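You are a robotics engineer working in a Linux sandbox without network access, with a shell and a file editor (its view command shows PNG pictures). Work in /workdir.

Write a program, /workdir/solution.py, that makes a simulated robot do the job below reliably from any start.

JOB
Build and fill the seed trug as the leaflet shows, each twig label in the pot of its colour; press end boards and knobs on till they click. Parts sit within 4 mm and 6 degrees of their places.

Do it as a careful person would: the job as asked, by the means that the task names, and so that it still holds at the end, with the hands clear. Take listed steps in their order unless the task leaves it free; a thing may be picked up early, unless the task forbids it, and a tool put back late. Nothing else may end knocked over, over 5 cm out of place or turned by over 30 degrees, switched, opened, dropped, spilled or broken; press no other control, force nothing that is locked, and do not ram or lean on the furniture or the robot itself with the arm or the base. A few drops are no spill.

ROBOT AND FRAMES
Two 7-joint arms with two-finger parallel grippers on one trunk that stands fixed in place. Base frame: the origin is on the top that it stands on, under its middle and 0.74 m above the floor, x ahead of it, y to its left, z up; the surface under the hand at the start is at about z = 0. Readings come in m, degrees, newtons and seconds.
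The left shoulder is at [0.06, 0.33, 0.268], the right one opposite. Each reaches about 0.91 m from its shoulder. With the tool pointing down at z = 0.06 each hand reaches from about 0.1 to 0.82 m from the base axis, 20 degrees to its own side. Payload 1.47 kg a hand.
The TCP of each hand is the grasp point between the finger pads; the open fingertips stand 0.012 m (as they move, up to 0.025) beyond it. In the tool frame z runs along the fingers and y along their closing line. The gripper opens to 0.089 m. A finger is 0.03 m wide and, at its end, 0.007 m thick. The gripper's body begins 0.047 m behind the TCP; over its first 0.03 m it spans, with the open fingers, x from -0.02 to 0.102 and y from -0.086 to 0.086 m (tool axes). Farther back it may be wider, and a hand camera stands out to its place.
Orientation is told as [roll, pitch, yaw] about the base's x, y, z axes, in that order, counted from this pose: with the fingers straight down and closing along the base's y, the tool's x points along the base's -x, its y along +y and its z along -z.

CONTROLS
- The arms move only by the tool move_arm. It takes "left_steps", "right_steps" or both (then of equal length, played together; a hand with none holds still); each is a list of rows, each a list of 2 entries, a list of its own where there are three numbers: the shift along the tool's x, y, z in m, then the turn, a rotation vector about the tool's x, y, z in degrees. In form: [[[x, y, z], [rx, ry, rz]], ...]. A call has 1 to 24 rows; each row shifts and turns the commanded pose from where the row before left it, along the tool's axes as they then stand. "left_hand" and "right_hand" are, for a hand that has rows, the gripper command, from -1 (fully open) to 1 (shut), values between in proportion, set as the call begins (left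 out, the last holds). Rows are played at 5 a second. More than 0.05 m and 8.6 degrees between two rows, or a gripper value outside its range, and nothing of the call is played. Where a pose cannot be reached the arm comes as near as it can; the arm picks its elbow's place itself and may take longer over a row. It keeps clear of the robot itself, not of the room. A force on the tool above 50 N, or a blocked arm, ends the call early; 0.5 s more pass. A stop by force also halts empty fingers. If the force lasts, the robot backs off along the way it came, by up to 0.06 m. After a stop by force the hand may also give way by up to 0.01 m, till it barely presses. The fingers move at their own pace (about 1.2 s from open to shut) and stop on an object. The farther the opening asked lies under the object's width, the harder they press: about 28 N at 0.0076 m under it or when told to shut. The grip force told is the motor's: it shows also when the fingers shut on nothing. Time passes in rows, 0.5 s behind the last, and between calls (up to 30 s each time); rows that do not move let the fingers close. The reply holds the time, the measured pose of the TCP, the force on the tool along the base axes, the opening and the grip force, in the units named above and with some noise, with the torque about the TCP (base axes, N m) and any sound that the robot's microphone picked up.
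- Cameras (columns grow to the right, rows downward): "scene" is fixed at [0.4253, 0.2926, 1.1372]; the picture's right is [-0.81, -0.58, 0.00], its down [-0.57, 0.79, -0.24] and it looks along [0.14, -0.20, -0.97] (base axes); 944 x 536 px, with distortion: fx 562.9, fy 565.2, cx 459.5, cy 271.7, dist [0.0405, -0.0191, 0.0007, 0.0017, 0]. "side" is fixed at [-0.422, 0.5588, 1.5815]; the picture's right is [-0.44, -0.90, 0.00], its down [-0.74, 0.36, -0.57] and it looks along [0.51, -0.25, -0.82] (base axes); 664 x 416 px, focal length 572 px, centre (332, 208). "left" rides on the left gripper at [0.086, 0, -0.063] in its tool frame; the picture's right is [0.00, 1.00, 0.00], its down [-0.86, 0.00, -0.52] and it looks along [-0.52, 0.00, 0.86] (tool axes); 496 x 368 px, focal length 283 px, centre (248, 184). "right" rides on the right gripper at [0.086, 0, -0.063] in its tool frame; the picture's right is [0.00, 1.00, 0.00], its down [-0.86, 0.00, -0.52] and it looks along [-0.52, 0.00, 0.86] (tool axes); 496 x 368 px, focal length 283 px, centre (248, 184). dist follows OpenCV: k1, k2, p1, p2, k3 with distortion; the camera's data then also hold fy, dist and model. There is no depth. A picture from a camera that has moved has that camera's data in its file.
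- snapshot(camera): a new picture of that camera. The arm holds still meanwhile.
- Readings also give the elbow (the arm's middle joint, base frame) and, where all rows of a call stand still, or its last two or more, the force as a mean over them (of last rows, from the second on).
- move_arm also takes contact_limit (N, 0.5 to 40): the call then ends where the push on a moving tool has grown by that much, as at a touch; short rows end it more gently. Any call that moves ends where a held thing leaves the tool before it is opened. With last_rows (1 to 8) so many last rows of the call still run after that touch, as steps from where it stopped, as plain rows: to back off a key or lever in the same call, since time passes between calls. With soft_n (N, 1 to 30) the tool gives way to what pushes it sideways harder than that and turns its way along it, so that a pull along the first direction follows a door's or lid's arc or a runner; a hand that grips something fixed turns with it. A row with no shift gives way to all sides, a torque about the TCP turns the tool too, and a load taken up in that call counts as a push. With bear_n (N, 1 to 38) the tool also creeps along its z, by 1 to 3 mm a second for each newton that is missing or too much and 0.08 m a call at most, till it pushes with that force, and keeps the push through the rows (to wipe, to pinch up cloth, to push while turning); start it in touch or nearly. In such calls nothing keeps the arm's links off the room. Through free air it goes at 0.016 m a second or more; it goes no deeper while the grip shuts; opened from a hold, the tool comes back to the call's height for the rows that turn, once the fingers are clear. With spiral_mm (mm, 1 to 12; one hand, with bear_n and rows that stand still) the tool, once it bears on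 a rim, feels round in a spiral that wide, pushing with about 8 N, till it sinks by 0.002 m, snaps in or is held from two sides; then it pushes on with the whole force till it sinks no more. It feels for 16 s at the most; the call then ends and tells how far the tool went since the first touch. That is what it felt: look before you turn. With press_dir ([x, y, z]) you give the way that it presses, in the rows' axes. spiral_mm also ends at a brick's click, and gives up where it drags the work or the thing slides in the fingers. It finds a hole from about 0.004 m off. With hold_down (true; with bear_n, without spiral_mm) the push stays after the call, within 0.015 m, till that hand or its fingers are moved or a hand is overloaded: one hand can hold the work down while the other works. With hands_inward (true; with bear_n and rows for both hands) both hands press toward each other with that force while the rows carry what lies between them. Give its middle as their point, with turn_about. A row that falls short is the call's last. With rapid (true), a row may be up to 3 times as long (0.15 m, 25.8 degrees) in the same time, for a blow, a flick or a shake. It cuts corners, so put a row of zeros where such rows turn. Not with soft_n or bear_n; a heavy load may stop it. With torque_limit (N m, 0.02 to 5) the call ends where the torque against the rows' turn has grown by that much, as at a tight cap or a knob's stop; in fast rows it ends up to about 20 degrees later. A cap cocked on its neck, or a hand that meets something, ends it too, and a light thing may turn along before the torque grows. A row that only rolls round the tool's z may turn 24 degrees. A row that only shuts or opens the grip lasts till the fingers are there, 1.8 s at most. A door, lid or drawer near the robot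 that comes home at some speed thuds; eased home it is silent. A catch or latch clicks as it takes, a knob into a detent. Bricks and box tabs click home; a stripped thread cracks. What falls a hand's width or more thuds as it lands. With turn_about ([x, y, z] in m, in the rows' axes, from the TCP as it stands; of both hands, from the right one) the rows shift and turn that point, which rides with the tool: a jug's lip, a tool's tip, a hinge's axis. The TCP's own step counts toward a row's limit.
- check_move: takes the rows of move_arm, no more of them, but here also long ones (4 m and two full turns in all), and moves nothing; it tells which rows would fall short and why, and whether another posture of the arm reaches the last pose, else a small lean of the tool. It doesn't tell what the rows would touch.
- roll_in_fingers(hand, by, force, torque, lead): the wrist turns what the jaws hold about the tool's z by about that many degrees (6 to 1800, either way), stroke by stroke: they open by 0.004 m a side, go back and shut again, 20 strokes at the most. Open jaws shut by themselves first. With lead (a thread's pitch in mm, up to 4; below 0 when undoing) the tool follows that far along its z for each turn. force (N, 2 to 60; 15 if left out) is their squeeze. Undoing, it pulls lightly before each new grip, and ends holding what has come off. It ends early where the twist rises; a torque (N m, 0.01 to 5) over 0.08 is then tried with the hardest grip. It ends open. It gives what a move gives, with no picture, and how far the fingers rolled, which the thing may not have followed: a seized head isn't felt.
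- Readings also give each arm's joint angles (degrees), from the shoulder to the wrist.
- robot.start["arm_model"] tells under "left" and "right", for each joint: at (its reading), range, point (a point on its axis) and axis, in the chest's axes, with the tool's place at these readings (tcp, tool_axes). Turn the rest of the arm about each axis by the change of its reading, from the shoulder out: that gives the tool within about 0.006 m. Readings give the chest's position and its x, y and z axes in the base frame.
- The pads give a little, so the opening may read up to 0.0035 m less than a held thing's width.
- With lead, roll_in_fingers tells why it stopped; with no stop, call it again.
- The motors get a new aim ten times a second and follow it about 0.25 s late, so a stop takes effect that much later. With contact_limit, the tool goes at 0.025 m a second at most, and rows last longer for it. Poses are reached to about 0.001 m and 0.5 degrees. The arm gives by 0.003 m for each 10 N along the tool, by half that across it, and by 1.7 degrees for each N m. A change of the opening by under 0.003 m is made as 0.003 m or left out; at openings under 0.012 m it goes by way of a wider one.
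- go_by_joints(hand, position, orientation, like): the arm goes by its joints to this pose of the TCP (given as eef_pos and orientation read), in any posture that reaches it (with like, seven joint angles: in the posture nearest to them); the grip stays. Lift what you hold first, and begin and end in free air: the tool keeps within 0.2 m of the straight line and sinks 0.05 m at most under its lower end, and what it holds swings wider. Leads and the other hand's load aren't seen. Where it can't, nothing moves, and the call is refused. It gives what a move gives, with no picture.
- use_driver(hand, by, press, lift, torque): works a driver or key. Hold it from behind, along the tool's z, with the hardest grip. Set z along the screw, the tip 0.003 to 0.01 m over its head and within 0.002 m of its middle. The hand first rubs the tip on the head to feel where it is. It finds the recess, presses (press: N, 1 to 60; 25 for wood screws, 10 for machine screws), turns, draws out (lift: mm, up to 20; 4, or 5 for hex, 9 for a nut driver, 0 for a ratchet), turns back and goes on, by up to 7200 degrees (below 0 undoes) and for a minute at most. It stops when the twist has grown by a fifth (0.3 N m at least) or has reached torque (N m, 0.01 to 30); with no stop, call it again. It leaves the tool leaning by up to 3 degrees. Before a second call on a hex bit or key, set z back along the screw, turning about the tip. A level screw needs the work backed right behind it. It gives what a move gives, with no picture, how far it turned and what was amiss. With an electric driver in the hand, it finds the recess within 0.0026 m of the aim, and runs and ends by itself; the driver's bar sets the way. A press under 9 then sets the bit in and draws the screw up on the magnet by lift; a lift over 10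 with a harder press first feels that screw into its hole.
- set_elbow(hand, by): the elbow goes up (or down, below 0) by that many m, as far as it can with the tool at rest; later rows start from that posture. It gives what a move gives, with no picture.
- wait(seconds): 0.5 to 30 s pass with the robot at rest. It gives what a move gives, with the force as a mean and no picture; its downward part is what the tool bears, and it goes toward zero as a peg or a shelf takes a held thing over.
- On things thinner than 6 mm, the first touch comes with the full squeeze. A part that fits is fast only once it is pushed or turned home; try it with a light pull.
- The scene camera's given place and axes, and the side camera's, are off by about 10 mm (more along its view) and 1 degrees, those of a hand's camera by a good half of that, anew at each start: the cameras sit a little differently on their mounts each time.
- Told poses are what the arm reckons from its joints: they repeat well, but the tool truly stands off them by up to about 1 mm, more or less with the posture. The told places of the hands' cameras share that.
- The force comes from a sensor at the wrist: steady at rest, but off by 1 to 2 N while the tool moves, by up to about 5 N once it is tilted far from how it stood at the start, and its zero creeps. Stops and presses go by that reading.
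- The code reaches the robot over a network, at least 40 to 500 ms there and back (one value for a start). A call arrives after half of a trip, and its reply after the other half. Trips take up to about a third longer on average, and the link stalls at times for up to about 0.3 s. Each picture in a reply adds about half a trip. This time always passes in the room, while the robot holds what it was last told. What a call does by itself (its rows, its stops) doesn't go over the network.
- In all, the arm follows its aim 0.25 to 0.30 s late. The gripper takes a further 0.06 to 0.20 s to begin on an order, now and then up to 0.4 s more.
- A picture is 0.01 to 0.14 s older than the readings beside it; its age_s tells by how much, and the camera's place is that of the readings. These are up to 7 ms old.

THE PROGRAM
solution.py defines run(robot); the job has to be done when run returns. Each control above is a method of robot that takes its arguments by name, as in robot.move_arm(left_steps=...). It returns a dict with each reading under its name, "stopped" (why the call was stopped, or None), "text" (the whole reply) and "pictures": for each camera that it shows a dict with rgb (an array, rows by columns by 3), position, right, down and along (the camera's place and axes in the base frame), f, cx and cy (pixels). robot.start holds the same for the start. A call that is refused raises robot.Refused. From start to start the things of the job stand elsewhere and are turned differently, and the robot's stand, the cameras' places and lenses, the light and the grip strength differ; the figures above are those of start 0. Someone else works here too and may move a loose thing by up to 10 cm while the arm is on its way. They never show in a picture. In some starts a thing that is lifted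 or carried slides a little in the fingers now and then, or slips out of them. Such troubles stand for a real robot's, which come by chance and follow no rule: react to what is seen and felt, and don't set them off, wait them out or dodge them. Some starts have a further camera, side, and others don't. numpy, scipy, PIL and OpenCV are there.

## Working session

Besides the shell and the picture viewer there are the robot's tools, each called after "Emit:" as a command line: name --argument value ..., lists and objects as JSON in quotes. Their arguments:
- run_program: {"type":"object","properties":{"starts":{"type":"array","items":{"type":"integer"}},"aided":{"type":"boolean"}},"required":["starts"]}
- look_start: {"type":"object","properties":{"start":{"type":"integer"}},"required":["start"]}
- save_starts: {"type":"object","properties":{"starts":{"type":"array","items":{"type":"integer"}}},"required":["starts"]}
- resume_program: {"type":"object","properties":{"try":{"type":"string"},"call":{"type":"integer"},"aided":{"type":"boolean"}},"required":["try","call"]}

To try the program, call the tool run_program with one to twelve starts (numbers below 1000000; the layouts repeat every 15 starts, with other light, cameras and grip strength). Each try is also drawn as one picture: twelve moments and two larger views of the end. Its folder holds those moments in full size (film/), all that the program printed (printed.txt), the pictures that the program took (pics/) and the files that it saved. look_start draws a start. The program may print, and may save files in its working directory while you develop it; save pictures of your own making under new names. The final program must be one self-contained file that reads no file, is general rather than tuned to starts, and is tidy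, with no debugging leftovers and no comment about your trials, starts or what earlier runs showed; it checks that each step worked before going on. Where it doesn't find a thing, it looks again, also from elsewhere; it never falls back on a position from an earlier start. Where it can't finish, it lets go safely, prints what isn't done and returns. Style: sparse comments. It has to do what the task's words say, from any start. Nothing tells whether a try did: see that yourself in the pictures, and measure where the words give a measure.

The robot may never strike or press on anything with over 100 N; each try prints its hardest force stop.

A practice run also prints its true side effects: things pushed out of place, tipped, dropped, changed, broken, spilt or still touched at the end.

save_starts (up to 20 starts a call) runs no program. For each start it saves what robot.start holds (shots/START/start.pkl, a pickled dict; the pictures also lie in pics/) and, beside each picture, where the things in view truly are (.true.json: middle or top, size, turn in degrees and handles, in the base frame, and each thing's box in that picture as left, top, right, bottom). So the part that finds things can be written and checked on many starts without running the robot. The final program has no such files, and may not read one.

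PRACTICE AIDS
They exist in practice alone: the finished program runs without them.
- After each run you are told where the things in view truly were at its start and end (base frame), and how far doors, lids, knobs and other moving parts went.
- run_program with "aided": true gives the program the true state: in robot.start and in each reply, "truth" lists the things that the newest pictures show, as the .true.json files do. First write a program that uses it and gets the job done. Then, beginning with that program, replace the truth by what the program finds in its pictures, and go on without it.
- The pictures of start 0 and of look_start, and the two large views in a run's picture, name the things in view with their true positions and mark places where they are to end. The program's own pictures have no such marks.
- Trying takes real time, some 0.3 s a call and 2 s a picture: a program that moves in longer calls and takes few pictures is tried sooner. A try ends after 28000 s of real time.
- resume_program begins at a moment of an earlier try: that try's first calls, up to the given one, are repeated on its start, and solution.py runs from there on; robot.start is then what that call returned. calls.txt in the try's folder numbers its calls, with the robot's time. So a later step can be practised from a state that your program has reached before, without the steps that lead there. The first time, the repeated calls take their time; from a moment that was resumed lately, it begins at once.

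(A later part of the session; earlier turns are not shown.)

```bash
cd /workdir && cat src/40_sight.py
```

```text
# ---------------------------------------------------------------- seeing

TABLE = ((0.0, 1.1), (-0.46, 0.46))
PAINTS = {"red": (1.3, -0.3), "yellow": (0.38, -1.3), "blue": (-0.35, 0.37),
          "purple": (0.62, 0.65), "white": (0.21, -0.22), "green": (-0.55, -0.75)}
RESTING = np.array([0.02, 0.02, 0.0002, 0.001, 0.001, 0.2])
NUDGED = np.array([0.003, 0.003, 0.0002, 0.001, 0.001, 0.03])
MOUNTING = np.array([0.008, 0.008, 0.012, 0.017, 0.017, 0.017])
POSTURE = np.array([0.0006, 0.0006, 0.0006, 0.0015, 0.0015, 0.0015])
GRIPPED = np.array([0.004, 0.001, 0.004, 0.02, 0.08, 0.02])


def ramp(values, zero, one):
    return np.clip((values - zero) / (one - zero), 0, 1)


def grid(xs, ys, step):
    x, y = np.meshgrid(np.arange(*xs, step), np.arange(*ys, step))
    return np.stack([x.ravel(), y.ravel(), np.zeros(x.size)], 1)


class Camera:
    """What is learned about a camera: how it sits on its mount, and how it shows the table's blue."""

    def __init__(self):
        self.pose = np.eye(4)
        self.table = None


class View:
    """One picture, with the robot's body as it stood then."""

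    def __init__(self, picture, camera, body):
        self.camera, self.body, self.nudge = camera, body, np.eye(4)
        self.told = shift(*picture["position"])
        axes = np.transpose([picture["right"], picture["down"], picture["along"]])
        self.told[:3, :3] = Rotation.from_matrix(axes).as_matrix()
        self.lens = np.array([[picture["f"], 0, picture["cx"] - 0.5],
                              [0, picture.get("fy", picture["f"]), picture["cy"] - 0.5], [0, 0, 1]])
        rgb = np.asarray(picture["rgb"], np.float32)
        self.size = np.array(rgb.shape[1::-1])
        if "dist" in picture:
            maps = cv2.initUndistortRectifyMap(self.lens, np.array(picture["dist"], float), None, self.lens,
                                               tuple(self.size), cv2.CV_32FC1)
            rgb = cv2.remap(rgb, *maps, cv2.INTER_CUBIC, borderMode=cv2.BORDER_REPLICATE).clip(0, 255)
        self.rgb = rgb
        logs = np.log(cv2.GaussianBlur(rgb, (0, 0), 0.8) + 2)
        if camera.table is None:
            spots = grid((0.15, 0.85), (-0.3, 0.3), 0.01)
            colours = self.read(logs, self.project(spots[self.frames(spots)]))
            blue = colours[:, 2] - colours[:, 0]
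            camera.table = np.median(colours[blue > np.percentile(blue, 80) - 0.15], 0)
        self.logs = logs - camera.table
        self.surfaces = self.sort_surfaces()

    def sort_surfaces(self):
        r, g, b = self.logs.transpose(2, 0, 1)
        red, warm, light = r - g, r - b, (r + g + b) / 3
        timber = ramp(warm, 0.55, 0.7) * ramp(red, 0.1, 0.2) * ramp(red, 1.0, 0.8)
        other = ramp(np.hypot(red, b - g), 0.12, 0.25)
        layers = [0 * r, np.maximum(other, ramp(light, -0.7, -1.0)), timber,
                  ramp(warm, 0.25, 0.38) * ramp(warm, 0.78, 0.65) * ramp(light, -1.0, -0.7) * ramp(red, 0.05, 0.14),
                  ramp(g - (r + b) / 2, 0.09, 0.15) * ramp(red, 0.2, 0.1),
                  timber * ramp(light, 0.0, -0.2), ramp(red, 0.6, 0.8) * ramp(b - g, 0.25, 0.1),
                  ramp(warm, 0.15, 0.4) * ramp(light, -0.35, -0.65) * ramp(red, 0.95, 0.7) * ramp(red, -0.1, 0.1)]
        return (np.array(layers) * 255).astype(np.uint8)

    @property
    def pose(self):
        return self.told @ self.camera.pose @ self.nudge

    @property
    def eye(self):
        return self.pose[:3, 3]

    def project(self, points):
        rays = apply(inverse(self.pose), points) @ self.lens.T
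        return rays[..., :2] / np.maximum(rays[..., 2:], 1e-3)

    def frames(self, points, margin=4):
        pixels = self.project(points)
        ahead = apply(inverse(self.pose), points)[..., 2] > 0.02
        return ahead & ((pixels > margin) & (pixels < self.size - 1 - margin)).all(-1)

    @staticmethod
    def read(image, pixels):
        x, y = np.rint(pixels).astype(int).T
        return image[y.clip(0, image.shape[0] - 1), x.clip(0, image.shape[1] - 1)]

    def free_of(self, boxes):
        """A mask of the pixels that these boxes do not cover."""
        mask = np.ones(self.size[::-1], np.uint8)
        corners = boxes.corners()
        ahead = apply(inverse(self.pose), corners)[..., 2] > 0.004
        for pixels, keep in zip(self.project(corners), ahead):
            if keep.sum() > 2:
                cv2.fillConvexPoly(mask, cv2.convexHull(pixels[keep].clip(-20000, 20000).astype(np.int32)), 0)
        mask[[0, -1]] = mask[:, [0, -1]] = 0
        return mask

    def outline(self, shape, poses, mask, samples):
        """For each pose, how well the shape's colour ends where its outline would be, from 0 to 1."""
        edges = shape.edges[shape.edges["surface"] > 0][:samples]
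        out = unit(edges["faces"].sum(1))
        relative = (inverse(self.pose) @ poses).astype(np.float32)
        eyes = -(relative[:, None, :3, 3] @ relative[:, :3, :3])[:, 0]
        first, second = (eyes @ face.T > (face * edges["point"]).sum(1) for face in edges["faces"].transpose(1, 0, 2))
        pose, sample = np.nonzero(first != second)
        cameras = (self.lens.astype(np.float32) @ relative[:, :3])[pose]
        shown, free = [], 1
        for offset in (-edges["depth"][:, None], np.maximum(edges["depth"][:, None], 0.005)):
            points = np.c_[edges["point"] + out * offset, np.ones(len(edges))].astype(np.float32)
            rays = np.einsum("nij,nj->in", cameras, points[sample])
            x, y = (rays[:2] / np.maximum(rays[2], 1e-4) + 0.5).clip(0, self.size[:, None] - 1).astype(int)
            shown.append(self.surfaces[edges["surface"][sample], y, x] / 255)
            free = free * mask[y, x]
        found = np.bincount(pose, free * shown[0] * (1 - 0.8 * shown[1]), len(poses))
        return found / (np.bincount(pose, 0.35 + 0.65 * free, len(poses)) + 1)

    def best_pose(self, shape, poses, mask, spread):
        """The pose near one of those given at which the shape's outline shows best, and how well."""
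        if not len(poses):
            return None, 0.0
        rng = np.random.default_rng(0)
        total = (shape.edges["surface"] > 0).sum()
        for samples, keep in ((max(24, total // 12), 4000), (max(80, total // 3), 60)):
            scores = np.concatenate([self.outline(shape, poses[k:k + 20000], mask, samples)
                                     for k in range(0, len(poses), 20000)])
            poses = poses[np.argsort(-scores)[:keep]]
        for scale, keep in ((1.0, 20), (0.6, 8), (0.3, 1)):
            poses = np.concatenate([poses, spread(np.repeat(poses, 400 // len(poses), 0), rng, scale)])
            scores = self.outline(shape, poses, mask, total)
            poses = poses[np.argsort(-scores)[:keep]]
        return poses[0], scores.max()

    def find(self, shape, rest, covered, around=None, within=0.14):
        """Where the shape shows best, resting on the table as `rest` does, and how well."""
        mask = self.free_of(self.body + covered)
        step = 0.008 if shape is LEAFLET else 0.004
        spots = grid(*TABLE, step) if around is None else grid(*np.add.outer(around[:2], (-within, within)), step)
        heart = apply(rest, shape.heart)
        hearts = spots + heart * UP
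        pixels = self.project(hearts)
        shows = self.read(self.surfaces[shape.heart_surface], pixels) > 70
        spots = spots[self.frames(hearts) & shows & (self.read(mask, pixels) > 0)]
        centred = shift(-heart[0], -heart[1]) @ rest
        standing = lean_of(rest) < 1
        turn_step = np.degrees(1.7 * step / max(shape.radius, 0 if standing else 0.045))
        yaws = np.arange(0, (shape.repeat if standing else 360) or 1, turn_step)
        poses = np.tile(np.array([turn("z", yaw) @ centred for yaw in yaws], np.float32), (len(spots), 1, 1))
        poses[:, :3, 3] += np.repeat(spots, len(yaws), 0)

        def spread(some, rng, scale):
            turns = rng.normal(size=(len(some), 1)) * np.radians(turn_step) * scale * 0.6 * (len(yaws) > 1)
            some[:, :3, :3] = Rotation.from_rotvec(turns * UP).as_matrix() @ some[:, :3, :3]
            some[:, :2, 3] += rng.normal(size=(len(some), 2)) * step * scale * 0.6
            return some

        pose, score = self.best_pose(shape, poses, mask, spread)
        return (None if pose is None else squared(pose)), score

    def visible_edges(self, thing, others):
        """The thing's edge samples that show in this view, and which of them lie on its outline."""
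        edges = placed(thing.shape.edges, thing.pose)
        sight = unit(self.eye - edges["point"])
        facing = np.einsum("nij,nj->ni", edges["faces"], sight) > 0
        outline = facing[:, 0] != facing[:, 1]
        keep = (outline | (facing[:, 0] & edges["sharp"])) & self.frames(edges["point"], 6)
        keep &= abs((sight * edges["along"]).sum(1)) < 0.95
        edges, outline, sight = edges[keep], outline[keep], sight[keep]
        lifted = edges["point"] + 0.3 * MM * unit(edges["faces"].sum(1)) + MM * sight
        keep = ~(thing.solid() + others + self.body).hide(self.eye, lifted)
        return edges[keep], outline[keep]

    def tint(self, thing, others):
        """The colour of the thing's paint as (weight, red, blue), if it shows."""
        points = apply(thing.pose, PAINTED[thing.shape])
        points = points[self.frames(points)]
        points = points[~(others + self.body).hide(self.eye, points)]
        if len(points) < len(PAINTED[thing.shape]) / 3:
            return []
        r, g, b = self.read(self.logs, self.project(points)).T
        return [(len(points) / np.linalg.norm(points[0] - self.eye) ** 4, np.median(r - g), np.median(b - g))]

    def table_top(self):
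        """The outline of the table's top, as far as it shows."""
        spots = grid(*TABLE, 0.01)
        blue = (self.read(self.surfaces[SURFACES.index("any")], self.project(spots)) < 60) & self.frames(spots)
        blue = cv2.erode(blue.reshape(len(np.unique(spots[:, 1])), -1).astype(np.uint8), np.ones((3, 3)))
        return cv2.convexHull(spots[blue.ravel() > 0, :2].astype(np.float32))

    def match(self, edges, outline, reach):
        """Where the picture has an edge within reach of each sample: pixels, normals and weights."""
        pixels = self.project(edges["point"])
        along = unit(self.project(edges["point"] + MM * edges["along"]) - pixels)
        normals = along[:, ::-1] * [-1, 1]
        outward = self.project(edges["point"] + MM * unit(edges["faces"].sum(1))) - pixels
        normals *= np.where((outward * normals).sum(1) < 0, -1, 1)[:, None]
        offsets = np.arange(-reach - 2, reach + 2.01, 0.5)
        line = pixels[:, None] + normals[:, None] * offsets[:, None]
        profile = np.mean([cv2.remap(self.rgb, (line + along[:, None] * k).astype(np.float32), None, cv2.INTER_CUBIC,
                                     borderMode=cv2.BORDER_REPLICATE) for k in (-1, 0, 1)], 0)
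        slope = np.linalg.norm(profile[:, 4:-2] - profile[:, 2:-4], axis=2)
        strength = slope[:, 1:-1] / (25 + profile[:, 4:-4].mean(2))
        peaks = (slope[:, 1:-1] >= slope[:, 2:]) & (slope[:, 1:-1] > slope[:, :-2])
        x, y = np.rint(line).clip(0, self.size - 1).astype(int).transpose(2, 0, 1)
        own = self.surfaces[edges["surface"][:, None], y, x] / 255
        fits = 0.15 + (own[:, :-8] - own[:, 8:]).clip(0) * outline[:, None]
        scores = np.sqrt(strength) * peaks * fits * np.exp(-(offsets[4:-4] / reach) ** 2)
        rows, best = np.arange(len(edges)), scores.argmax(1)
        a, b, c = (slope[rows, best + k] for k in range(3))
        found = offsets[4:-4][best] + (0.25 * (a - c) / (a - 2 * b + c - 1e-9)).clip(-0.5, 0.5)
        weights = ramp(strength[rows, best], 0.04, 0.25) * peaks[rows, best]
        return pixels + normals * found[:, None], normals, weights


def squared(pose):
    pose = np.array(pose, float)
    pose[:3, :3] = Rotation.from_matrix(pose[:3, :3]).as_matrix()
    return pose


def solids(things, but=None):
    return join([thing.solid().grown(MM) for thing in things if thing is not but])


def leverage(frame, points, pulls):
    pulls = pulls @ frame[:3, :3]
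    return np.c_[pulls, np.cross(apply(inverse(frame), points), pulls)]


def fit(views, slack, things, reaches=(4, 3, 2, 1.5), cameras=(), axes=None):
    """Moves each thing in `slack`, within its slack, till the edges of it and its load lie on those in the views.

    The listed cameras are set right on their mounts as well. The slack counts along the base's axes, or in the
    frames in `axes`. Returns the standard deviations that remain for each thing.
    """
    unknowns = [*slack, *cameras, *views]
    place = {unknown: slice(6 * k, 6 * k + 6) for k, unknown in enumerate(unknowns)}
    stiffness = np.concatenate([*slack.values(), *[MOUNTING] * len(cameras), *[POSTURE] * len(views)]) ** -2.0
    moved = np.concatenate([np.zeros(6 * len(slack)), *[untwist(camera.pose) for camera in cameras],
                            *[untwist(view.nudge) for view in views]])

    def frame_of(thing):
        return (axes or {}).get(thing, shift(*apply(thing.pose, thing.shape.heart)))

    owners = {part: thing for thing in sorted(slack, key=lambda t: -len(t.with_load())) for part in thing.with_load()}
    for reach in reaches:
        matches = []
        for part, owner in owners.items():
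            others = solids(things, part)
            for view in views:
                edges, outline = view.visible_edges(part, others)
                use = outline | (reach < 5)
                if use.sum() > 2:
                    found = view.match(edges[use], outline[use], reach)
                    matches.append((view, part, owner, apply(inverse(part.pose), edges["point"][use]), *found))
        for _ in range(4):
            normal, pull = np.diag(stiffness), -stiffness * moved
            for view, part, owner, local, pixels, normals, weights in matches:
                points = apply(part.pose, local)
                here, seen = view.project(points), apply(inverse(view.pose), points)
                misses = ((pixels - here) * normals).sum(1)
                pulls = np.c_[normals * view.lens[0, 0], -((here - view.lens[:2, 2]) * normals).sum(1)] / seen[:, 2:]
                pulls = pulls @ view.pose[:3, :3].T
                rows = {owner: leverage(frame_of(owner), points, pulls), view: -leverage(view.pose, points, pulls)}
                if view.camera in cameras:
                    rows[view.camera] = rows[view]
                weights = weights / (1 + (misses / (0.3 * reach)) ** 2) ** 2 / 0.7 ** 2
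                index = np.r_[tuple(place[unknown] for unknown in rows)]
                jacobian = np.hstack(list(rows.values()))
                normal[np.ix_(index, index)] += jacobian.T * weights @ jacobian
                pull[index] += jacobian.T @ (weights * misses)
            step = np.linalg.solve(normal, pull)
            moved += step
            poses = {part: frame_of(owner) @ twist(step[place[owner]]) @ inverse(frame_of(owner)) @ part.pose
                     for part, owner in owners.items()}
            for part, pose in poses.items():
                part.pose = pose
            for camera in cameras:
                camera.pose = camera.pose @ twist(step[place[camera]])
            for view in views:
                view.nudge = view.nudge @ twist(step[place[view]])
    deviations = np.sqrt(np.diag(np.linalg.inv(normal)))
    return {thing: deviations[place[thing]] for thing in slack}


def support(views, parts, things):
    """The share of the parts' outlines that the views bear out, and the number of samples that this rests on."""
    hits = []
    for part, view in itertools.product(parts, views):
        edges, outline = view.visible_edges(part, solids(things, part))
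        edges = edges[outline & (edges["surface"] > 0)]
        if len(edges):
            pixels, normals, weights = view.match(edges, np.ones(len(edges), bool), 2.5)
            misses = abs(((pixels - view.project(edges["point"])) * normals).sum(1))
            x, y = np.rint(pixels - 2 * normals).clip(0, view.size - 1).astype(int).T
            hits.append((misses < 1.2) & (weights > 0.15) & (view.surfaces[edges["surface"], y, x] > 60))
    hits = np.concatenate([[], *hits])
    return (hits.mean() if len(hits) else 0.0), len(hits)
```

```bash
cd /workdir && cat src/50_hand.py
```

```text
# ---------------------------------------------------------------- moving

STILL = [[0.0, 0.0, 0.0], [0.0, 0.0, 0.0]]
ROW_SHIFT, ROW_TURN = 0.04, 8.0


class Slipped(Trouble):
    """What a hand held has left it."""


def eased(rows):
    """Fractions along a stretch that would take this many rows at full speed, with a soft start and end."""
    steps = np.arange(int(np.ceil(rows + 1.2)))
    speed = np.minimum(1, (np.minimum(steps, steps[::-1]) + 0.6) / 1.8)
    return np.cumsum(speed) / speed.sum()


def straight(start, goal, step):
    way = untwist(inverse(start) @ goal)
    rows = max(apart(start, goal) / step, angle_between(start, goal) / ROW_TURN * ROW_SHIFT / 2 / step)
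    return [start @ twist(way * part) for part in eased(rows)]


def room(boxes, poses, obstacles, most=0.05):
    """For each pose, the gap between the boxes there and the obstacles or the table."""
    poses = np.reshape(poses, (-1, 4, 4))
    if not len(poses):
        return np.zeros(0)
    there = boxes.at(poses)
    return np.minimum(there.gaps(obstacles, most), there.bottom()).reshape(len(poses), -1).min(1)


class Hand:
    """One arm with its gripper and camera."""

    def __init__(self, bench, name):
        self.bench, self.name, self.camera = bench, name, Camera()
        self.arm = Arm(bench.state["arm_model"][name], bench.state["chest position"])
        self.held, self.grip, self.held_width = None, None, 0.0
        side = np.sign(self.arm.shoulder[1])
        self.parked = np.array([self.arm.sign * side * 75, -25, 0, 125, 0, 80, 0])

    def reading(self, key):
        return np.array(self.bench.state[f"{self.name}_{key}"], float)

    @property
    def other(self):
        return next(hand for hand in self.bench.hands if hand is not self)

    @property
    def pose(self):
        pose = shift(*self.reading("eef_pos"))
        pose[:3, :3] = Rotation.from_euler("xyz", self.reading("orientation"), degrees=True).as_matrix()
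        return pose @ FINGERS_DOWN

    @property
    def joints(self):
        return self.reading("joint angles")

    @property
    def opening(self):
        return float(self.reading("grip_width"))

    def body(self, joints=None):
        pose = self.pose if joints is None else self.arm.tool(joints)
        links = self.arm.links(self.joints if joints is None else joints)
        return join([*links, self.arm.column, hand_boxes(self.opening).at(pose)])

    def body_to_stay(self):
        """Its body where it stands if it holds something, else where it would wait."""
        return self.body(None if self.held else self.parked)

    def tool_boxes(self):
        boxes = hand_boxes(self.opening)
        return boxes + self.held.shape.boxes.at(self.grip) if self.held else boxes

    def take(self, thing):
        thing.rest_on(None)
        self.held, self.grip, self.held_width = thing, inverse(self.pose) @ thing.pose, self.opening

    def call(self, method, **arguments):
        try:
            self.bench.state = getattr(self.bench.robot, method)(**arguments)
        except self.bench.robot.Refused as refusal:
            raise Trouble(f"the {self.name} arm refused a move: {refusal}") from None
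        if self.held:
            self.held.move(self.pose @ self.grip)
        return self.bench.state["stopped"]

    def play(self, rows, opening=None, **options):
        if opening is not None:
            options[f"{self.name}_hand"] = float(np.clip(1 - 2 * opening / FULL_OPENING, -1, 1))
        return self.call("move_arm", **{f"{self.name}_steps": rows}, **options)

    def rows_through(self, poses):
        steps = [untwist(inverse(a) @ b) for a, b in zip([self.pose, *poses], poses)]
        return [[step[:3].tolist(), np.degrees(step[3:]).tolist()] for step in steps]

    def follow(self, poses, **options):
        """Leads the tool through the poses; returns why it stopped early, if it did."""
        for part in np.array_split(poses, -(-len(poses) // 22)):
            stopped = self.play(self.rows_through(part) + [STILL] * 2, **options)
            if self.held and self.opening < self.held_width - 0.004:
                raise Slipped(f"the {self.held} slipped out of the {self.name} hand")
            if stopped:
                return stopped
        return None

    def glide(self, goal, step=0.015, **options):
        return self.follow(straight(self.pose, goal, step), **options)

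    def arrive(self, goal, within=0.0015):
        """Takes up what is left of the way to the goal."""
        for _ in range(3):
            if apart(self.pose, goal) < within and angle_between(self.pose, goal) < within * 400:
                return
            if apart(self.pose, goal) > 0.03 or angle_between(self.pose, goal) > 12 or self.glide(goal):
                break
        if apart(self.pose, goal) > 0.003 or angle_between(self.pose, goal) > 2:
            raise Trouble(f"the {self.name} arm fell short")

    def set_opening(self, opening):
        self.play([STILL], opening)

    def arm_room(self, postures, obstacles, most=0.05):
        count = len(postures)
        gaps = [np.minimum(link.gaps(obstacles, most), link.bottom()).reshape(count, -1).min(1)
                for link in self.arm.links(postures)[1:]]
        return np.min(gaps, 0)

    def robot_room(self, postures, tool, other):
        """The gap between this arm with its tool and the rest of the robot, at each posture."""
        poses = self.arm.tool(postures)
        own = tool.at(poses).gaps(MAST + other + self.arm.column, 0.06).reshape(len(poses), -1).min(1)
        return np.minimum(own, self.arm_room(postures, MAST + other, 0.06) + 0.01)

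    def lifted(self, pose, near):
        """Postures above the pose, drawn in or out where the arm's reach asks for it."""
        outward = unit((pose[:3, 3] - self.arm.shoulder) * [1, 1, 0])
        pulls = (0, -0.03, -0.07, -0.12, -0.2, -0.3, 0.05, 0.12)
        postures = [near]
        for height in (0.04, 0.09, 0.16, 0.24, 0.34):
            joints, fine = self.arm.solve([shift(*(outward * pull + UP * height)) @ pose for pull in pulls])
            fine &= abs(joints[:, 6] - near[6]) < 90
            postures += list(joints[fine][:1])
        return postures

    def stretch(self, start, goal):
        poses = self.arm.tool(np.linspace(start, goal, 9))
        rows = 8 * max(max(apart(a, b) / ROW_SHIFT, angle_between(a, b) / ROW_TURN) for a, b in zip(poses, poses[1:]))
        return start + np.outer(eased(rows), goal - start) if rows > 0.01 else np.zeros((0, 7))

    def route(self, goal):
        """Tool poses along a free way to the goal posture, or None."""
        start, fine = self.arm.solve(self.pose)
        start = start[0] if fine[0] and abs(start[0, 6] - self.joints[6]) < 90 else self.joints
        tool, obstacles, other = self.tool_boxes(), self.bench.obstacles(self.held), self.other.body()
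        ends = self.arm.tool([start, goal])
        end_room, end_height = room(tool, ends, obstacles), room(tool, ends, Boxes(), 1.0)
        end_robot = self.robot_room(np.array([start, goal]), tool, other)
        verdicts = {}

        def free(a, b):
            key = (a.tobytes(), b.tobytes())
            if key not in verdicts:
                postures = np.linspace(a, b, 2 * len(self.stretch(a, b)) + 1)
                poses = self.arm.tool(postures)
                away = (np.linalg.norm(poses[:, None, :3, 3] - ends[:, :3, 3], axis=2)
                        + 0.06 * np.linalg.norm(poses[:, None, :3, :3] - ends[:, :3, :3], axis=(2, 3)))
                wanted = np.minimum(self.bench.berth, (end_room - 0.001 + 0.25 * away).min(1))
                wanted_robot = np.minimum(0.03, (end_robot - 0.003 + 0.1 * away).min(1))
                cruise = np.minimum(0.07, (end_height - 0.002 + 0.4 * away).min(1))
                verdicts[key] = ((room(tool, poses, Boxes(), 1.0) > cruise).all()
                                 and (room(tool, poses, obstacles) > wanted).all()
                                 and (self.arm_room(postures, obstacles) > wanted).all()
                                 and (self.robot_room(postures, tool, other) > wanted_robot).all())
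            return verdicts[key]

        ups, downs = self.lifted(ends[0], start), self.lifted(ends[1], goal)
        pairs = sorted(itertools.product(range(len(ups)), range(len(downs))), key=sum)
        for folded in (False, True):
            for up, down in ((ups[i], downs[j]) for i, j in pairs):
                middle = [np.r_[end[0], self.parked[1:6], end[6]] for end in (up, down)] if folded else []
                way = [start, up, *middle, down, goal]
                legs = list(zip(way, way[1:]))
                if all(free(*leg) for leg in (legs[0], legs[-1], *legs[1:-1])):
                    return self.arm.tool(np.concatenate([*[self.stretch(*leg) for leg in legs], [goal]]))
        return None

    def travel(self, goal, **options):
        """Goes to a tool pose by a free way; the other arm makes room if it has to."""
        joints, fine = self.arm.solve(goal)
        if not fine[0]:
            raise Trouble(f"out of the {self.name} arm's reach")
        blocked = self.robot_room(joints, self.tool_boxes(), self.other.body())[0] < 0.02
        way = None if blocked else self.route(joints[0])
        if way is None and not self.other.held and not self.other.is_parked():
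            self.other.park()
            way = self.route(joints[0])
        if way is None and blocked:
            way = self.route(joints[0])
        if way is None:
            raise Trouble(f"no free way for the {self.name} arm")
        stopped = self.follow(way, **options)
        if stopped:
            raise Trouble(f"the {self.name} arm was stopped on its way: {stopped}")
        self.arrive(goal)

    def is_parked(self):
        return apart(self.pose, self.arm.tool(self.parked)[0]) < 0.02

    def repose(self, joints):
        """Goes to a posture by the joints, which also brings the elbow back up."""
        pose = self.arm.tool(joints)[0] @ inverse(FINGERS_DOWN)
        self.call("go_by_joints", hand=self.name, position=pose[:3, 3].tolist(), like=list(map(float, joints)),
                  orientation=Rotation.from_matrix(pose[:3, :3]).as_euler("xyz", degrees=True).tolist())

    def park(self):
        if not self.is_parked():
            way = self.route(self.parked)
            if way is None or self.follow(way):
                raise Trouble(f"the {self.name} arm cannot get out of the way")
```

```bash
cd /workdir && cat src/60_bench.py
```

```text
# ---------------------------------------------------------------- knowing where things are

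NEEDED = {FLOOR: 1, LEAFLET: 1, PLATE: 1, END_RACK: 1, SLAT_RACK: 1, HANDLE: 1, HOLDER: 1, POT: 6, KNOB: 2}


def nearest_turn(pose, shape, like):
    """Of the poses at which the shape looks the same, the one turned least from `like`."""
    rest = pose[:3, :3].T @ like[:3, :3]
    yaw = np.degrees(np.arctan2(rest[1, 0] - rest[0, 1], rest[0, 0] + rest[1, 1]))
    return pose @ turn("z", shape.repeat * round(yaw / shape.repeat) if shape.repeat else yaw)


def camera_poses(target, distances, heights):
    """Tool poses from all round that have the target a little above the middle of the hand camera's picture."""
    return np.array([flat(*target, bearing) @ turn("y", 270 - height) @ turn("z", roll)
                     @ shift(z=-distance) @ turn("x", -9) @ inverse(LENS)
                     for bearing in range(0, 360, 15) for height in heights for roll in (90, -90)
                     for distance in distances])


class Bench:
    """The table with all that is on it, the cameras and the hands."""

    def __init__(self, robot):
        self.robot, self.state = robot, robot.start
        self.hands = [Hand(self, name) for name in HANDS]
        self.scene = Camera()
        self.things = []
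        self.berth = 0.045
        self.table = None

    def all_of(self, shape):
        return [thing for thing in self.things if thing.shape is shape]

    def obstacles(self, *but):
        return join([thing.boxes() for thing in self.things if thing not in but])

    def body(self):
        return join([MAST, *[hand.body() for hand in self.hands]])

    def picture(self, hand=None):
        name = hand.name if hand else "scene"
        picture = self.robot.snapshot(camera=name)["pictures"][name]
        if not hand:
            return View(picture, self.scene, self.body().grown(0.01))
        return View(picture, hand.camera, join([MAST, hand.arm.column, hand.other.body(),
                                                finger_boxes(hand.opening).at(hand.pose)]).grown(1.2 * MM))

    def viewpoint(self, hand, points, distances, heights, merit=None, others=None, but=()):
        """The tool pose from which the hand's camera sees most of the points, and the merit of it."""
        poses = camera_poses((points.min(0) + points.max(0)) / 2, distances, heights)
        poses = np.concatenate([poses, [hand.pose]])
        joints, fine = hand.arm.solve(poses)
        fine &= joints[:, 3] > 45
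        poses, joints = poses[fine], joints[fine]
        others = hand.other.body() if others is None else others
        tool, obstacles = hand.tool_boxes(), self.obstacles(hand.held)
        lenses = poses @ LENS
        seen = (points - lenses[:, None, :3, 3]) @ lenses[:, :3, :3]
        across, down = seen[..., 0] / seen[..., 2], seen[..., 1] / seen[..., 2]
        framed = (seen[..., 2] > 0.05) & (abs(across) < 0.8) & (down > -0.58) & (down < 0.55)
        framed &= (down < 0.12) | (abs(across) < 0.33)
        worth = framed * (0.2 / np.maximum(seen[..., 2], 0.15)) ** 0.5
        bonus = (merit(lenses) if merit else 1.0) * (1 - abs(joints - hand.joints).max(1) / 1200)
        bonus *= np.where(abs(joints - hand.joints).max(1) < 25, 1.1, 1.0)
        hiding = solids([thing for thing in self.things if thing not in but]) + others + MAST
        best, best_score = None, 0.0
        for k in np.argsort(-worth.mean(1) * bonus):
            if worth[k].mean() * bonus[k] <= best_score:
                break
            score = (worth[k] * ~hiding.hide(lenses[k, :3, 3], points)).mean() * bonus[k]
            if (score > best_score and room(tool, poses[k], obstacles)[0] >= self.berth
                    and hand.arm_room(joints[k:k + 1], obstacles)[0] >= self.berth
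                    and hand.robot_room(joints[k:k + 1], tool, others)[0] > 0.035):
                best, best_score = poses[k], score
        return best, best_score

    def look_at(self, points, distances=(0.24, 0.32, 0.42), heights=(45, 60, 75), merit=None, hands=None, but=()):
        """A picture of the points by the free hand that sees them best."""
        hands = hands or [hand for hand in self.hands if not hand.held]
        options = [(*self.viewpoint(hand, points, distances, heights, merit, hand.other.body_to_stay(), but), hand)
                   for hand in hands]
        for pose, score, hand in sorted(options, key=lambda option: -option[1]):
            if pose is not None:
                hand.travel(pose)
                return self.picture(hand)
        raise Trouble("no place to look from")

    def place_by_sight(self, thing, views, slack=RESTING):
        """Fits a thing and its load to the views: True if they bear it out, False if not, None if it hardly shows."""
        before = thing.pose
        if support(views, thing.with_load(), self.things)[1] < 12:
            return None
        fit(views, {thing: slack}, self.things, (6, 4, 2.5, 1.5))
        if support(views, thing.with_load(), self.things)[0] > 0.5:
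            return True
        thing.move(before)
        return False

    def find_again(self, thing, views, near=True):
        """Searches the views for a thing that no longer stands where it did."""
        before = thing.pose
        covered = self.obstacles(*thing.with_load())
        rest = turn("z", -yaw_of(before)) @ shift(*-before[:2, 3]) @ before
        for view in views:
            pose, score = view.find(thing.shape, rest, covered, before[:3, 3] if near else None)
            if score > 0.5:
                thing.move(nearest_turn(pose, thing.shape, before))
                if self.place_by_sight(thing, views):
                    return True
                thing.move(before)
        return False

    def notice(self, views):
        """Brings what is believed up to date with the views; returns the things that they bear out."""
        seen = []
        for thing in self.things:
            if not thing.carrier and thing.shape is not LEAFLET and all(hand.held is not thing for hand in self.hands):
                before, distance = thing.pose, min(apart(view.pose, thing.pose) for view in views)
                there = self.place_by_sight(thing, views, NUDGED)
                if there or (there is False and self.find_again(thing, views)):
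                    seen += thing.with_load()
                    if distance > thing.seen_from + 0.05 and apart(before, thing.pose) < 0.005:
                        thing.move(before)
                    else:
                        thing.seen_from = distance
        for thing in seen:
            if thing.shape in PAINTED:
                thing.tints += [tint for view in views for tint in view.tint(thing, solids(self.things, thing))]
        return seen

    def take_stock(self, view):
        """Adds the things that are still missing and show in the view."""
        for shape, count in NEEDED.items():
            while len(self.all_of(shape)) < count:
                rest = shift(z=PLATE_STAND if shape is PLATE else 0)
                pose, score = view.find(STOCKED.get(shape, shape), rest, self.obstacles().grown(2 * MM))
                if score < (0.72 if shape.radius < 0.05 or shape is HANDLE else 0.5):
                    break
                thing = Thing(shape, pose)
                part, places = STOCK.get(shape, (None, []))
                self.things += [thing] + [Thing(part, pose @ place, thing) for place in places]

    def missing(self):
        return [shape for shape, count in NEEDED.items() if len(self.all_of(shape)) < count]

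    def forget(self, thing):
        self.things = [other for other in self.things if other not in thing.with_load()]

    def register(self, view, anchor):
        """Nudges a view whose camera is not yet set right till the anchor shows where it is believed to be."""
        pose, score = view.find(anchor.shape, np.eye(4), Boxes(), anchor.pose[:3, 3], 0.05)
        if score > 0.6:
            change = anchor.pose @ inverse(nearest_turn(pose, anchor.shape, anchor.pose))
            view.nudge = view.nudge @ inverse(view.pose) @ change @ view.pose
        return score > 0.6

    def calibrate(self, overview):
        """Sets the cameras right on their mounts by looking at the floor from several sides."""
        floor = self.all_of(FLOOR)[0]
        views = []
        for hand in self.hands:
            own = []

            def novelty(lenses):
                likeness = [np.einsum("nij,ij->n", lenses[:, :3, :3], view.told[:3, :3]) for view in own]
                return 3.2 - np.max(likeness, 0).clip(0.3) if own else 1.0

            for _ in range(3):
                own.append(self.look_at(outline_points(floor), (0.27, 0.33, 0.4), (50, 65, 80), novelty, [hand], [floor]))
            views += own
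        views = [view for view in [*views, overview] if self.register(view, floor)]
        cameras = [hand.camera for hand in self.hands]
        fit(views, {floor: RESTING * 2}, [floor], (6, 4, 3, 2, 1.5), cameras + [self.scene])
        good = [view for view in views if support([view], [floor], [floor])[0] > 0.4
                and abs(untwist(view.nudge) / POSTURE).max() < 5]
        return views if all(sum(view.camera is camera for view in good) == 3 for camera in cameras) else None

    def survey(self):
        """Finds every part, first in the scene camera's picture and then with the hands' cameras."""
        for hand in self.hands:
            hand.glide(raised(hand.pose, max(0.36 - hand.pose[2, 3], 0.01)), 0.03)
            hand.repose(hand.parked)
        for _ in range(3):
            overview = self.picture()
            self.things = []
            self.take_stock(overview)
            views = self.calibrate(overview)
            if views:
                break
            for hand in self.hands:
                hand.park()
        else:
            raise Trouble("the cameras could not be set right on the floor")
        self.things = self.all_of(FLOOR)
        for view in reversed(views):
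            self.take_stock(view)
        self.berth = 0.02
        self.table = overview.table_top()
        seen = [thing for view in views[:-1] for thing in self.notice([view])]
        for _ in range(16):
            unseen = [thing for thing in self.things if thing.shape is not LEAFLET
                      and (thing not in seen or (thing.shape in PAINTED and not thing.tints))]
            if not unseen:
                break
            thing = unseen[0].carrier or unseen[0]
            view = self.look_at(outline_points(*thing.with_load()), but=thing.with_load())
            seen += self.notice([view])
            if thing not in seen:
                self.forget(thing)
            self.take_stock(view)
        self.name_colours()

    def name_colours(self):
        for shape in PAINTED:
            things = self.all_of(shape)
            tints = [np.average([t[1:] for t in thing.tints], 0, [t[0] for t in thing.tints]) for thing in things]
            misses = np.linalg.norm(np.array(tints)[:, None] - list(PAINTS.values()), axis=2)
            for k, paint in zip(*linear_sum_assignment(misses ** 2)):
                things[k].colour = list(PAINTS)[paint]


def outline_points(*things):
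    return np.concatenate([apply(thing.pose, thing.shape.edges["point"][:90 // len(things)]) for thing in things])
```

```bash
cd /workdir && cat src/70_grips.py src/80_job.py dev/exp.py dev/00_log.py lab.py
```

```text
# ---------------------------------------------------------------- choosing a grip

HEIGHTS = np.array([0, 0.008, 0.02, 0.035, 0.05, 0.07, 0.095, 0.125, 0.16])
TILTS = (0, 10, -10, 20, -20, 30, -30, 40, -40, 50, -50, 60, -60)


class Grasp:
    """A way to hold a part: the tool's pose in the part's frame, and the openings (given in mm) round it."""

    def __init__(self, point, pad, width, tilt, cost=0.0, yaw=0.0, spare=16.0):
        self.width, self.wide, self.loose = width * MM, (width + spare) * MM, (width + 9) * MM
        self.pose = (flat(*np.multiply(point, MM), yaw) @ FINGERS_DOWN @ turn("y", tilt)
                     @ shift(z=pad * MM - tip_reach(self.width)))
        self.cost = cost + abs(tilt) / 20


def off_table(height, pad, tilt):
    return max(height, 1.8 + pad * np.cos(np.radians(tilt)) + 15.3 * abs(np.sin(np.radians(tilt))))


GRASPS = {
    END: [Grasp((0, 0, z), 10, 10, tilt, (z - 87) / 20) for z in (87, 93, 99) for tilt in TILTS[:9]],
    SLAT: [Grasp((x, 0, 25), 9, 8, tilt, abs(x) / 30) for x in (0, 25, -25, 50, -50, 75, -75) for tilt in TILTS[:9]],
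    PLATE: [Grasp((x, y, z), 0, width, tilt, cost + (z + 4) / 3, yaw, 21)
            for x, y, yaw, width, cost in ((0, 0, 0, 42, 0), (66, 0, 0, 42, 1.5), (-66, 0, 0, 42, 1.5),
                                           *[(x, y, 90, 38, 1.5) for x in (33, -33) for y in (35, -35)])
            for z in (-4, -1.5, 1) for tilt in (0, 8, -8, 15, -15, 20, -20) if z < 0 or not tilt],
    HANDLE: [Grasp((x, 0, off_table(0, 5, tilt)), 5, 22, tilt, abs(x) / 30, spare=20)
             for x in (0, 25, -25, 50, -50, 75, -75) for tilt in TILTS[:9]],
    POT: [Grasp((0, 0, 43), 6, 46.5, tilt) for tilt in TILTS],
    LABEL: [Grasp((0, 0, 78), 9, 9, tilt, spare=15) for tilt in TILTS],
    KNOB: [Grasp((0, 0, off_table(10, 6, tilt)), 6, 19.5, tilt, spare=20) for tilt in TILTS[:9]],
}
RISE = {END: 0.095, SLAT: 0.07, PLATE: 0.07, HANDLE: 0.05, POT: 0.07, LABEL: 0.07, KNOB: 0.05}


def alike(pose, shape):
    return np.array([pose @ turn("z", yaw) for yaw in range(0, 360, shape.repeat or 15)])


class Stand:
    """A tool pose at which a part is taken or left, with the pose straight above it from which the tool comes."""

    def __init__(self, part, tool, above, joints, cost):
        self.part, self.tool, self.above, self.joints, self.cost = part, tool, above, joints, cost


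def stands(hand, shape, poses, grasp, opening, obstacles, tool_in_part=None):
    """The part's poses at which the hand can come down from above with this grasp."""
    tool_in_part = grasp.pose if tool_in_part is None else tool_in_part
    poses = poses[hand.arm.solve(poses @ tool_in_part)[1]]
    if not len(poses):
        return []
    tools = np.array([shift(z=height) for height in HEIGHTS]) @ (poses @ tool_in_part)[:, None]
    opened, carried = hand_boxes(opening), shape.boxes.at(inverse(tool_in_part))
    fingers = opened + finger_boxes(grasp.width)
    gaps = fingers.at(tools).gaps(obstacles, 0.015).reshape(len(poses), len(HEIGHTS), -1).min(2)
    found = []
    for pose, column, gap in zip(poses, tools, gaps):
        if gap[:4].min() < 0.0012 or fingers.at(column[0]).bottom().min() < 0.0005:
            continue
        joints, fine = hand.arm.solve(column)
        fine &= (gap > 0.0012) & (abs(joints[:, 6] - joints[0, 6]) < 90)
        fine &= hand.arm_room(joints, obstacles) > 0.015
        fine &= hand.robot_room(joints, opened, hand.other.body(hand.other.parked)) > 0.012
        clear = (HEIGHTS >= RISE[shape]) & (gap > 0.012) & (room(carried, column, obstacles, 0.015) > 0.01)
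        tops = np.nonzero(clear & np.logical_and.accumulate(fine))[0]
        if len(tops):
            tight = 3 * ramp(gap[:tops[0] + 1].min(), 0.007, 0.001)
            strain = ramp(joints[:tops[0] + 1, 3].min(), 60, 25) + 0.5 * ramp(abs(joints[0, 6]), 130, 170)
            found.append(Stand(pose, column[0], column[tops[0]], joints[0], tight + strain))
    return found


class Plan:
    def __init__(self, hand, grasp, take, leave):
        self.hand, self.grasp, self.take, self.leave = hand, grasp, take, leave
        turning = abs(take.joints - leave.joints).max() + abs(take.joints - hand.joints).max()
        self.cost = grasp.cost + take.cost + leave.cost + turning / 400


def best_plan(bench, thing, goal, hands=None):
    """The best hand and grasp to bring the thing to the goal, or None."""
    obstacles, best = bench.obstacles(thing), None
    for grasp in sorted(GRASPS[thing.shape], key=lambda grasp: grasp.cost):
        if best and grasp.cost > best.cost - 0.4:
            break
        for hand in hands or bench.hands:
            takes = stands(hand, thing.shape, alike(thing.pose, thing.shape), grasp, grasp.wide, obstacles)
            leaves = takes and stands(hand, thing.shape, alike(goal, thing.shape), grasp, grasp.loose, obstacles)
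            plans = [Plan(hand, grasp, take, leave) for take in takes for leave in leaves]
            best = min(plans + [best] * bool(best), key=lambda plan: plan.cost, default=None)
    return best


# ---------------------------------------------------------------- the job

SEATS = {END: [flat(x, 0, 0.014, 90) for x in (-0.105, 0.105)],
         SLAT: [shift(0, y, 0.0155) for y in (0.0702, -0.0702)],
         PLATE: [shift(z=0.032)],
         POT: [shift(x * MM, y * MM, 0.014) for x, y in POT_PLACES.values()],
         LABEL: [shift(x * MM, y * MM, 0.024) for x, y in POT_PLACES.values()],
         HANDLE: [shift(z=0.126)],
         KNOB: [shift(x, 0, 0.138) for x in (-0.105, 0.105)]}


GATES = {END: [0.019], SLAT: [0.042], PLATE: [0.122, 0.026], POT: [0.035], LABEL: [0.043], HANDLE: [0.027],
         KNOB: [0.015]}


class Job:
    def __init__(self, robot):
        self.bench = Bench(robot)

    @property
    def floor(self):
        return self.bench.all_of(FLOOR)[0]

    def pick(self, things, goal):
        """Takes up the handiest of the things; returns the plan that it was taken by."""
        bench = self.bench
        for _ in range(5):
            plans = {thing: best_plan(bench, thing, goal) for thing in things}
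            thing = min(things, key=lambda thing: plans[thing].cost if plans[thing] else np.inf)
            plan, believed = plans[thing], thing.pose
            if not plan:
                raise Trouble(f"no way to take the {thing}")
            hand = plan.hand
            hand.set_opening(plan.grasp.wide)
            hand.travel(plan.take.above)
            view = bench.picture(hand)
            bench.notice([view])
            if not bench.place_by_sight(thing, [view], NUDGED):
                raise Trouble(f"the {thing} is not where it was")
            if apart(thing.pose, believed) < 0.006:
                break
        tool = nearest_turn(thing.pose, thing.shape, plan.take.part) @ plan.grasp.pose
        rise = plan.take.above[2, 3] - plan.take.tool[2, 3]
        way = straight(hand.pose, raised(tool, rise * 0.85), 0.01) + straight(raised(tool, rise * 0.85), tool, 0.005)
        if hand.follow(way, contact_limit=7):
            raise Trouble(f"the fingers met something by the {thing}")
        hand.arrive(tool, 0.0007)
        hand.set_opening(0.0)
        if abs(hand.opening - plan.grasp.width + MM) > 0.004:
            raise Trouble(f"the fingers missed the {thing}")
        hand.take(thing)
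        if hand.follow(straight(hand.pose, raised(hand.pose, rise), 0.01)):
            raise Trouble(f"the {thing} is stuck")
        return plan

    def post_watcher(self, hand, stand):
        """Brings the other hand's camera to where it sees the held part go in."""
        thing, bench = hand.held, self.bench
        poses = [raised(stand.part, height) for height in GATES[thing.shape]]
        points = np.concatenate([apply(pose, thing.shape.edges["point"][:60]) for pose in poses])
        postures = hand.arm.solve([stand.tool, stand.above])[0]
        others = join([hand.body(joints) for joints in postures])

        def broadside(lenses):
            sight = unit(lenses[:, :3, 3] - points.mean(0))
            across = abs(sight @ stand.tool[:3, 1]) if thing.shape.repeat else np.hypot(*sight[:, :2].T)
            return 0.4 + across

        pose, _ = bench.viewpoint(hand.other, points, (0.17, 0.22, 0.28, 0.36), (20, 32, 45, 58), broadside, others, [thing])
        if pose is None:
            raise Trouble("no place to watch from")
        hand.other.set_opening(FULL_OPENING)
        hand.other.travel(pose)

    def sight_held(self, hand):
        """Measures where the held part is against the trug."""
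        thing, bench = hand.held, self.bench
        views = [bench.picture(hand.other), bench.picture(hand)]
        for _ in range(2):
            fit(views, {thing: GRIPPED, self.floor: NUDGED}, bench.things, (6, 4, 2.5, 1.5), axes={thing: hand.pose})
        hand.grip = inverse(hand.pose) @ thing.pose
        return views

    def tool_for(self, hand, seat, height=0.0):
        thing = hand.held
        return nearest_turn(raised(self.floor.pose @ seat, height), thing.shape, thing.pose) @ inverse(hand.grip)


_sh=Job.sight_held
def _sh2(s,hand):
    g=hand.grip;f=s.floor.pose;v=_sh(s,hand)
    log('HELD',hand.held,'slide',dz(np.eye(4),hand.grip@inverse(g)),'floor',dz(f,s.floor.pose),'sup',[np.round(support([x],[hand.held],s.bench.things),2).tolist() for x in v],[np.round(support([x],s.floor.with_load(),s.bench.things),2).tolist() for x in v],[dz(np.eye(4),x.nudge) for x in v]);return v
Job.sight_held=_sh2
def mount(j,things,seat):
    b=j.bench;plan=j.pick(things,j.floor.pose@seat);hand=plan.hand;thing=hand.held
    log('PICKED',thing,hand.name,'tilt',180-lean_of(plan.grasp.pose),pz(thing.pose))
    hand.travel(plan.leave.above); j.post_watcher(hand,plan.leave)
    for gate in GATES[thing.shape]:
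        hand.glide(j.tool_for(hand,seat,gate),0.005,contact_limit=6)
        for k in range(2):
            j.sight_held(hand); goal=j.tool_for(hand,seat,gate); log('OFF',dz(goal,hand.pose))
            hand.glide(goal,0.005)
    goal=j.tool_for(hand,seat)
    st=hand.glide(raised(goal,-0.002),0.002,contact_limit=6); log('LEFT',dz(goal,hand.pose))
    if thing.shape in (END,KNOB):
        j.sight_held(hand)
        hand.play([STILL]*10,bear_n=30); log('PRESSED',dz(goal,hand.pose))
    j.sight_held(hand); log('SEAT',dz(nearest_turn(j.floor.pose@seat,thing.shape,thing.pose),thing.pose))
    hand.held=None; hand.set_opening(plan.grasp.loose)
    thing.rest_on(j.floor); thing.move(nearest_turn(j.floor.pose@seat,thing.shape,thing.pose))
    hand.glide(raised(hand.pose,plan.leave.above[2,3]-plan.leave.tool[2,3]),0.01)
    b.picture(hand.other)
def run(robot):
    j=Job(Spy(robot));b=j.bench
    try:
        b.survey()
        for h in b.hands: h.call('set_elbow',hand=h.name,by=0.3)
        for sh in (END,SLAT,PLATE):
            for seat in SEATS[sh]: mount(j,[t for t in b.all_of(sh) if t.carrier is not j.floor],seat)
    except Exception: print(_tb.format_exc())
    dump(b)


# ======== development only
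import time as _time, pickle as _pickle, traceback as _tb
_T0=_time.time()
def pz(p): return '(%.1f %.1f %.1f y%.1f l%.1f)'%(*(p[:3,3]*1e3),yaw_of(p),lean_of(p))
def dz(a,b):
    d=untwist(inverse(a)@b); return '[%.1f %.1f %.1f | %.1f %.1f %.1f]'%(*(d[:3]*1e3),*np.degrees(d[3:]))
_LOG=[]
def log(*a):
    _LOG.append('%3d %s'%(Spy.calls,' '.join(map(str,a))))
    if len(_LOG)%20==0: flush()
def flush(): open('log.txt','w').write('\n'.join(_LOG)+'\n')
class Spy:
    calls=0; pics=[]
    def __init__(s,r): s.r=r; s.start=r.start; s.Refused=r.Refused
    def __getattr__(s,m):
        def f(**k):
            Spy.calls+=1
            o=getattr(s.r,m)(**k)
            if m=='snapshot': return o
            h=k.get('hand') or ('left' if 'left_steps' in k else 'right')
            if m=='check_move': log('check',o['text']); return o
            extra=[l for l in o['text'].split('\n') if not l.startswith(('left_','right_','time','chest','left joints','right joints'))]
            log('  .',m[:4],h[0],len(k.get(h+'_steps',[])),{a:(round(b,2) if isinstance(b,float) else b) for a,b in k.items() if not a.endswith('steps') and m=='move_arm'} or '','t%.0f'%o['time'],
                (np.array(o[h+'_eef_pos'])*1e3).round(1).tolist(),'F',o[h+'_ft_force'],'w%.1f'%(o[h+'_grip_width']*1e3),'q',np.round(o[h+'_joint angles']).astype(int).tolist(),o['stopped'] or '',' | '.join(extra)[:260])
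            return o
        return f
def _draw(view,things,S=2):
    im=cv2.resize((255*(view.rgb/255)**.75).astype(np.uint8),None,fx=S,fy=S,interpolation=cv2.INTER_CUBIC)
    for t in things:
        e,o=view.visible_edges(t,solids(things,t))
        for u,k in zip((view.project(e['point'])+.5)*S-.5,o):
            cv2.circle(im,(int(round(u[0])),int(round(u[1]))),1,(255,0,255) if k else (0,255,255),-1)
    return im
def _freeze(bench):
    return dict(things=[(t.shape.name,t.pose,t.colour,bench.things.index(t.carrier) if t.carrier in bench.things else -1,t.tints) for t in bench.things],
        cams={h.name:(h.camera.pose,h.camera.table) for h in bench.hands}|{'scene':(bench.scene.pose,bench.scene.table)},
        held={h.name:(bench.things.index(h.held),h.grip,h.held_width) for h in bench.hands if h.held},table=bench.table,berth=bench.berth,
        state={k:v for k,v in bench.state.items() if k not in('pictures','truth','text')})
def _thaw(bench,d):
    shapes={s.name:s for s in (FLOOR,END,SLAT,PLATE,HANDLE,POT,LABEL,KNOB,END_RACK,SLAT_RACK,HOLDER,LEAFLET)}
    bench.things=[Thing(shapes[n],p) for n,p,*_ in d['things']]
    for t,(n,p,c,k,ti) in zip(bench.things,d['things']):
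        t.colour,t.tints=c,list(ti)
        if k>=0: t.rest_on(bench.things[k])
    for h in bench.hands:
        h.camera.pose,h.camera.table=d['cams'][h.name]
        h.held=None
        if h.name in d['held']: k,h.grip,h.held_width=d['held'][h.name]; h.held=bench.things[k]
    bench.scene.pose,bench.scene.table=d['cams']['scene']; bench.table=d['table']; bench.berth=d['berth']
_SNAPS={}
_pic=Bench.picture
def _picture(self,hand=None):
    v=_pic(self,hand); v.call=Spy.calls; v.name=hand.name if hand else 'scene'
    _SNAPS[Spy.calls]=(v.name,_freeze(self)); log('PIC',v.name); return v
Bench.picture=_picture
def _wrap(cls,name,show):
    f=getattr(cls,name)
    def g(self,*a,**k):
        t=_time.process_time(); r=f(self,*a,**k); m=show(self,r,*a,**k)
        if m: log(name,m,'cpu%.1f'%(_time.process_time()-t))
        return r
    setattr(cls,name,g)
_wrap(Bench,'find_again',lambda s,r,t,*a,**k:f'{t} {r} {pz(t.pose)}')
_wrap(Bench,'notice',lambda s,r,v:','.join(str(t)[:9] for t in r if not t.carrier) or '-')
_wrap(Bench,'take_stock',lambda s,r,v:'missing '+str([m.name for m in s.missing()]))
_wrap(Bench,'calibrate',lambda s,r,v:f'{bool(r)} '+' '.join(dz(np.eye(4),c.pose) for c in [h.camera for h in s.hands]+[s.scene])+' nudges '+' '.join(dz(np.eye(4),x.nudge) for x in r or []))
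_wrap(Hand,'route',lambda s,r,g:'NONE' if r is None else None)
def dump(bench):
    flush(); _pickle.dump((_SNAPS,_freeze(bench)),open('snaps.pkl','wb'))
    print('real %.0f s cpu %.0f s'%(_time.time()-_T0,_time.process_time()))
import sys,time,json,glob,pickle,os
exec(open('/workdir/main.py').read()); exec(open('/workdir/dev/00_log.py').read())
from PIL import Image
from tools import load_cam,sheet
ST0=pickle.load(open('/workdir/shots/0/start.pkl','rb'))
def body_of(st,q=None):
    out=[MAST]
    for h in HANDS:
        arm=Arm(st['arm_model'][h],st['chest position'])
        j=st[h+'_joint angles'] if q is None else q[h]
        out+=arm.links(j)+[arm.column,hand_boxes(FULL_OPENING).at(arm.tool(j))]
    return join(out)
def draw(view,things,S=1.0,crop=None,gamma=0.75,body=False):
    im=cv2.resize((255*(view.rgb/255)**gamma).astype(np.uint8),None,fx=S,fy=S,interpolation=cv2.INTER_CUBIC)
    if body:
        m=cv2.resize(view.free_of(view.body),im.shape[1::-1],interpolation=cv2.INTER_NEAREST)
        im[cv2.morphologyEx(m,cv2.MORPH_GRADIENT,np.ones((2,2)))>0]=(255,255,0)
    for t in things:
        e,o=view.visible_edges(t,solids(things,t))
        for u,k in zip((view.project(e['point'])+.5)*S-.5,o):
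            cv2.circle(im,(int(round(u[0])),int(round(u[1]))),int(S>=1.9),(255,0,255) if k else (0,255,255),-1)
    if crop: im=im[max(0,int(crop[1]*S)):int(crop[3]*S),max(0,int(crop[0]*S)):int(crop[2]*S)]
    return im
class Run:
    """Replays the pictures of a run offline."""
    class Refused(Exception): pass
    def __init__(s,name):
        s.dir=glob.glob(f'/workdir/runs/{name}*')[0]; s.snaps,s.final=pickle.load(open(s.dir+'/snaps.pkl','rb')); s.start=ST0
        s.files=sorted(f for f in glob.glob(s.dir+'/pics/*.png') if not os.path.basename(f).startswith('000'))
        s.files.sort(key=lambda f:int(os.path.basename(f).split('_')[0])); s.calls=sorted(s.snaps); s.bench=Bench(s)
    def snapshot(s,camera): return {'pictures':{camera:load_cam(s.files[s.calls.index(s.call)])}}
    def view(s,call,world=None):
        s.call=call; name,d=s.snaps[call]; b=s.bench
        if world!='keep': _thaw(b,d if world is None else s.final if world=='final' else s.snaps[world][1])
        b.state=d['state']
        return _pic(b,next((h for h in b.hands if h.name==name),None))
def residuals(pairs,things,round_=False,reach=2.5):
    """pairs: (view,thing). Prints the median outward miss (mm) of each edge."""
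    G={}
    for v,t in pairs:
        e,o=v.visible_edges(t,solids(things,t))
        if not len(e): continue
        px,n,w=v.match(e,o,reach); d=np.linalg.norm(e['point']-v.eye,axis=1)
        m=((px-v.project(e['point']))*n).sum(1)*d/v.lens[0,0]*1e3; l=placed(e,inverse(t.pose))
        for q,al,f,oo,mm,ww,dd in zip(l['point']*1e3,l['along'],l['faces'],o,m,w,d):
            if ww<.3 or dd>.4: continue
            if round_: key=('ring' if abs(al[2])<.01 else 'side',round(float(q[2]),1),round(float(np.hypot(*q[:2])),1),'out' if oo else 'in')
            else: key=tuple('*' if abs(a)>.1 else str(round(abs(x) if i<2 else x,1)) for i,(x,a) in enumerate(zip(q,al)))+('out' if oo else 'in',)
            G.setdefault(key,[]).append(mm)
    for k in sorted(G):
        if len(G[k])>=10: print(k,len(G[k]),'%.2f ±%.2f'%(np.median(G[k]),1.5*np.median(abs(G[k]-np.median(G[k])))),end=' ; ')
    print()
__all__=[k for k in list(globals()) if not k.startswith('__')]
```

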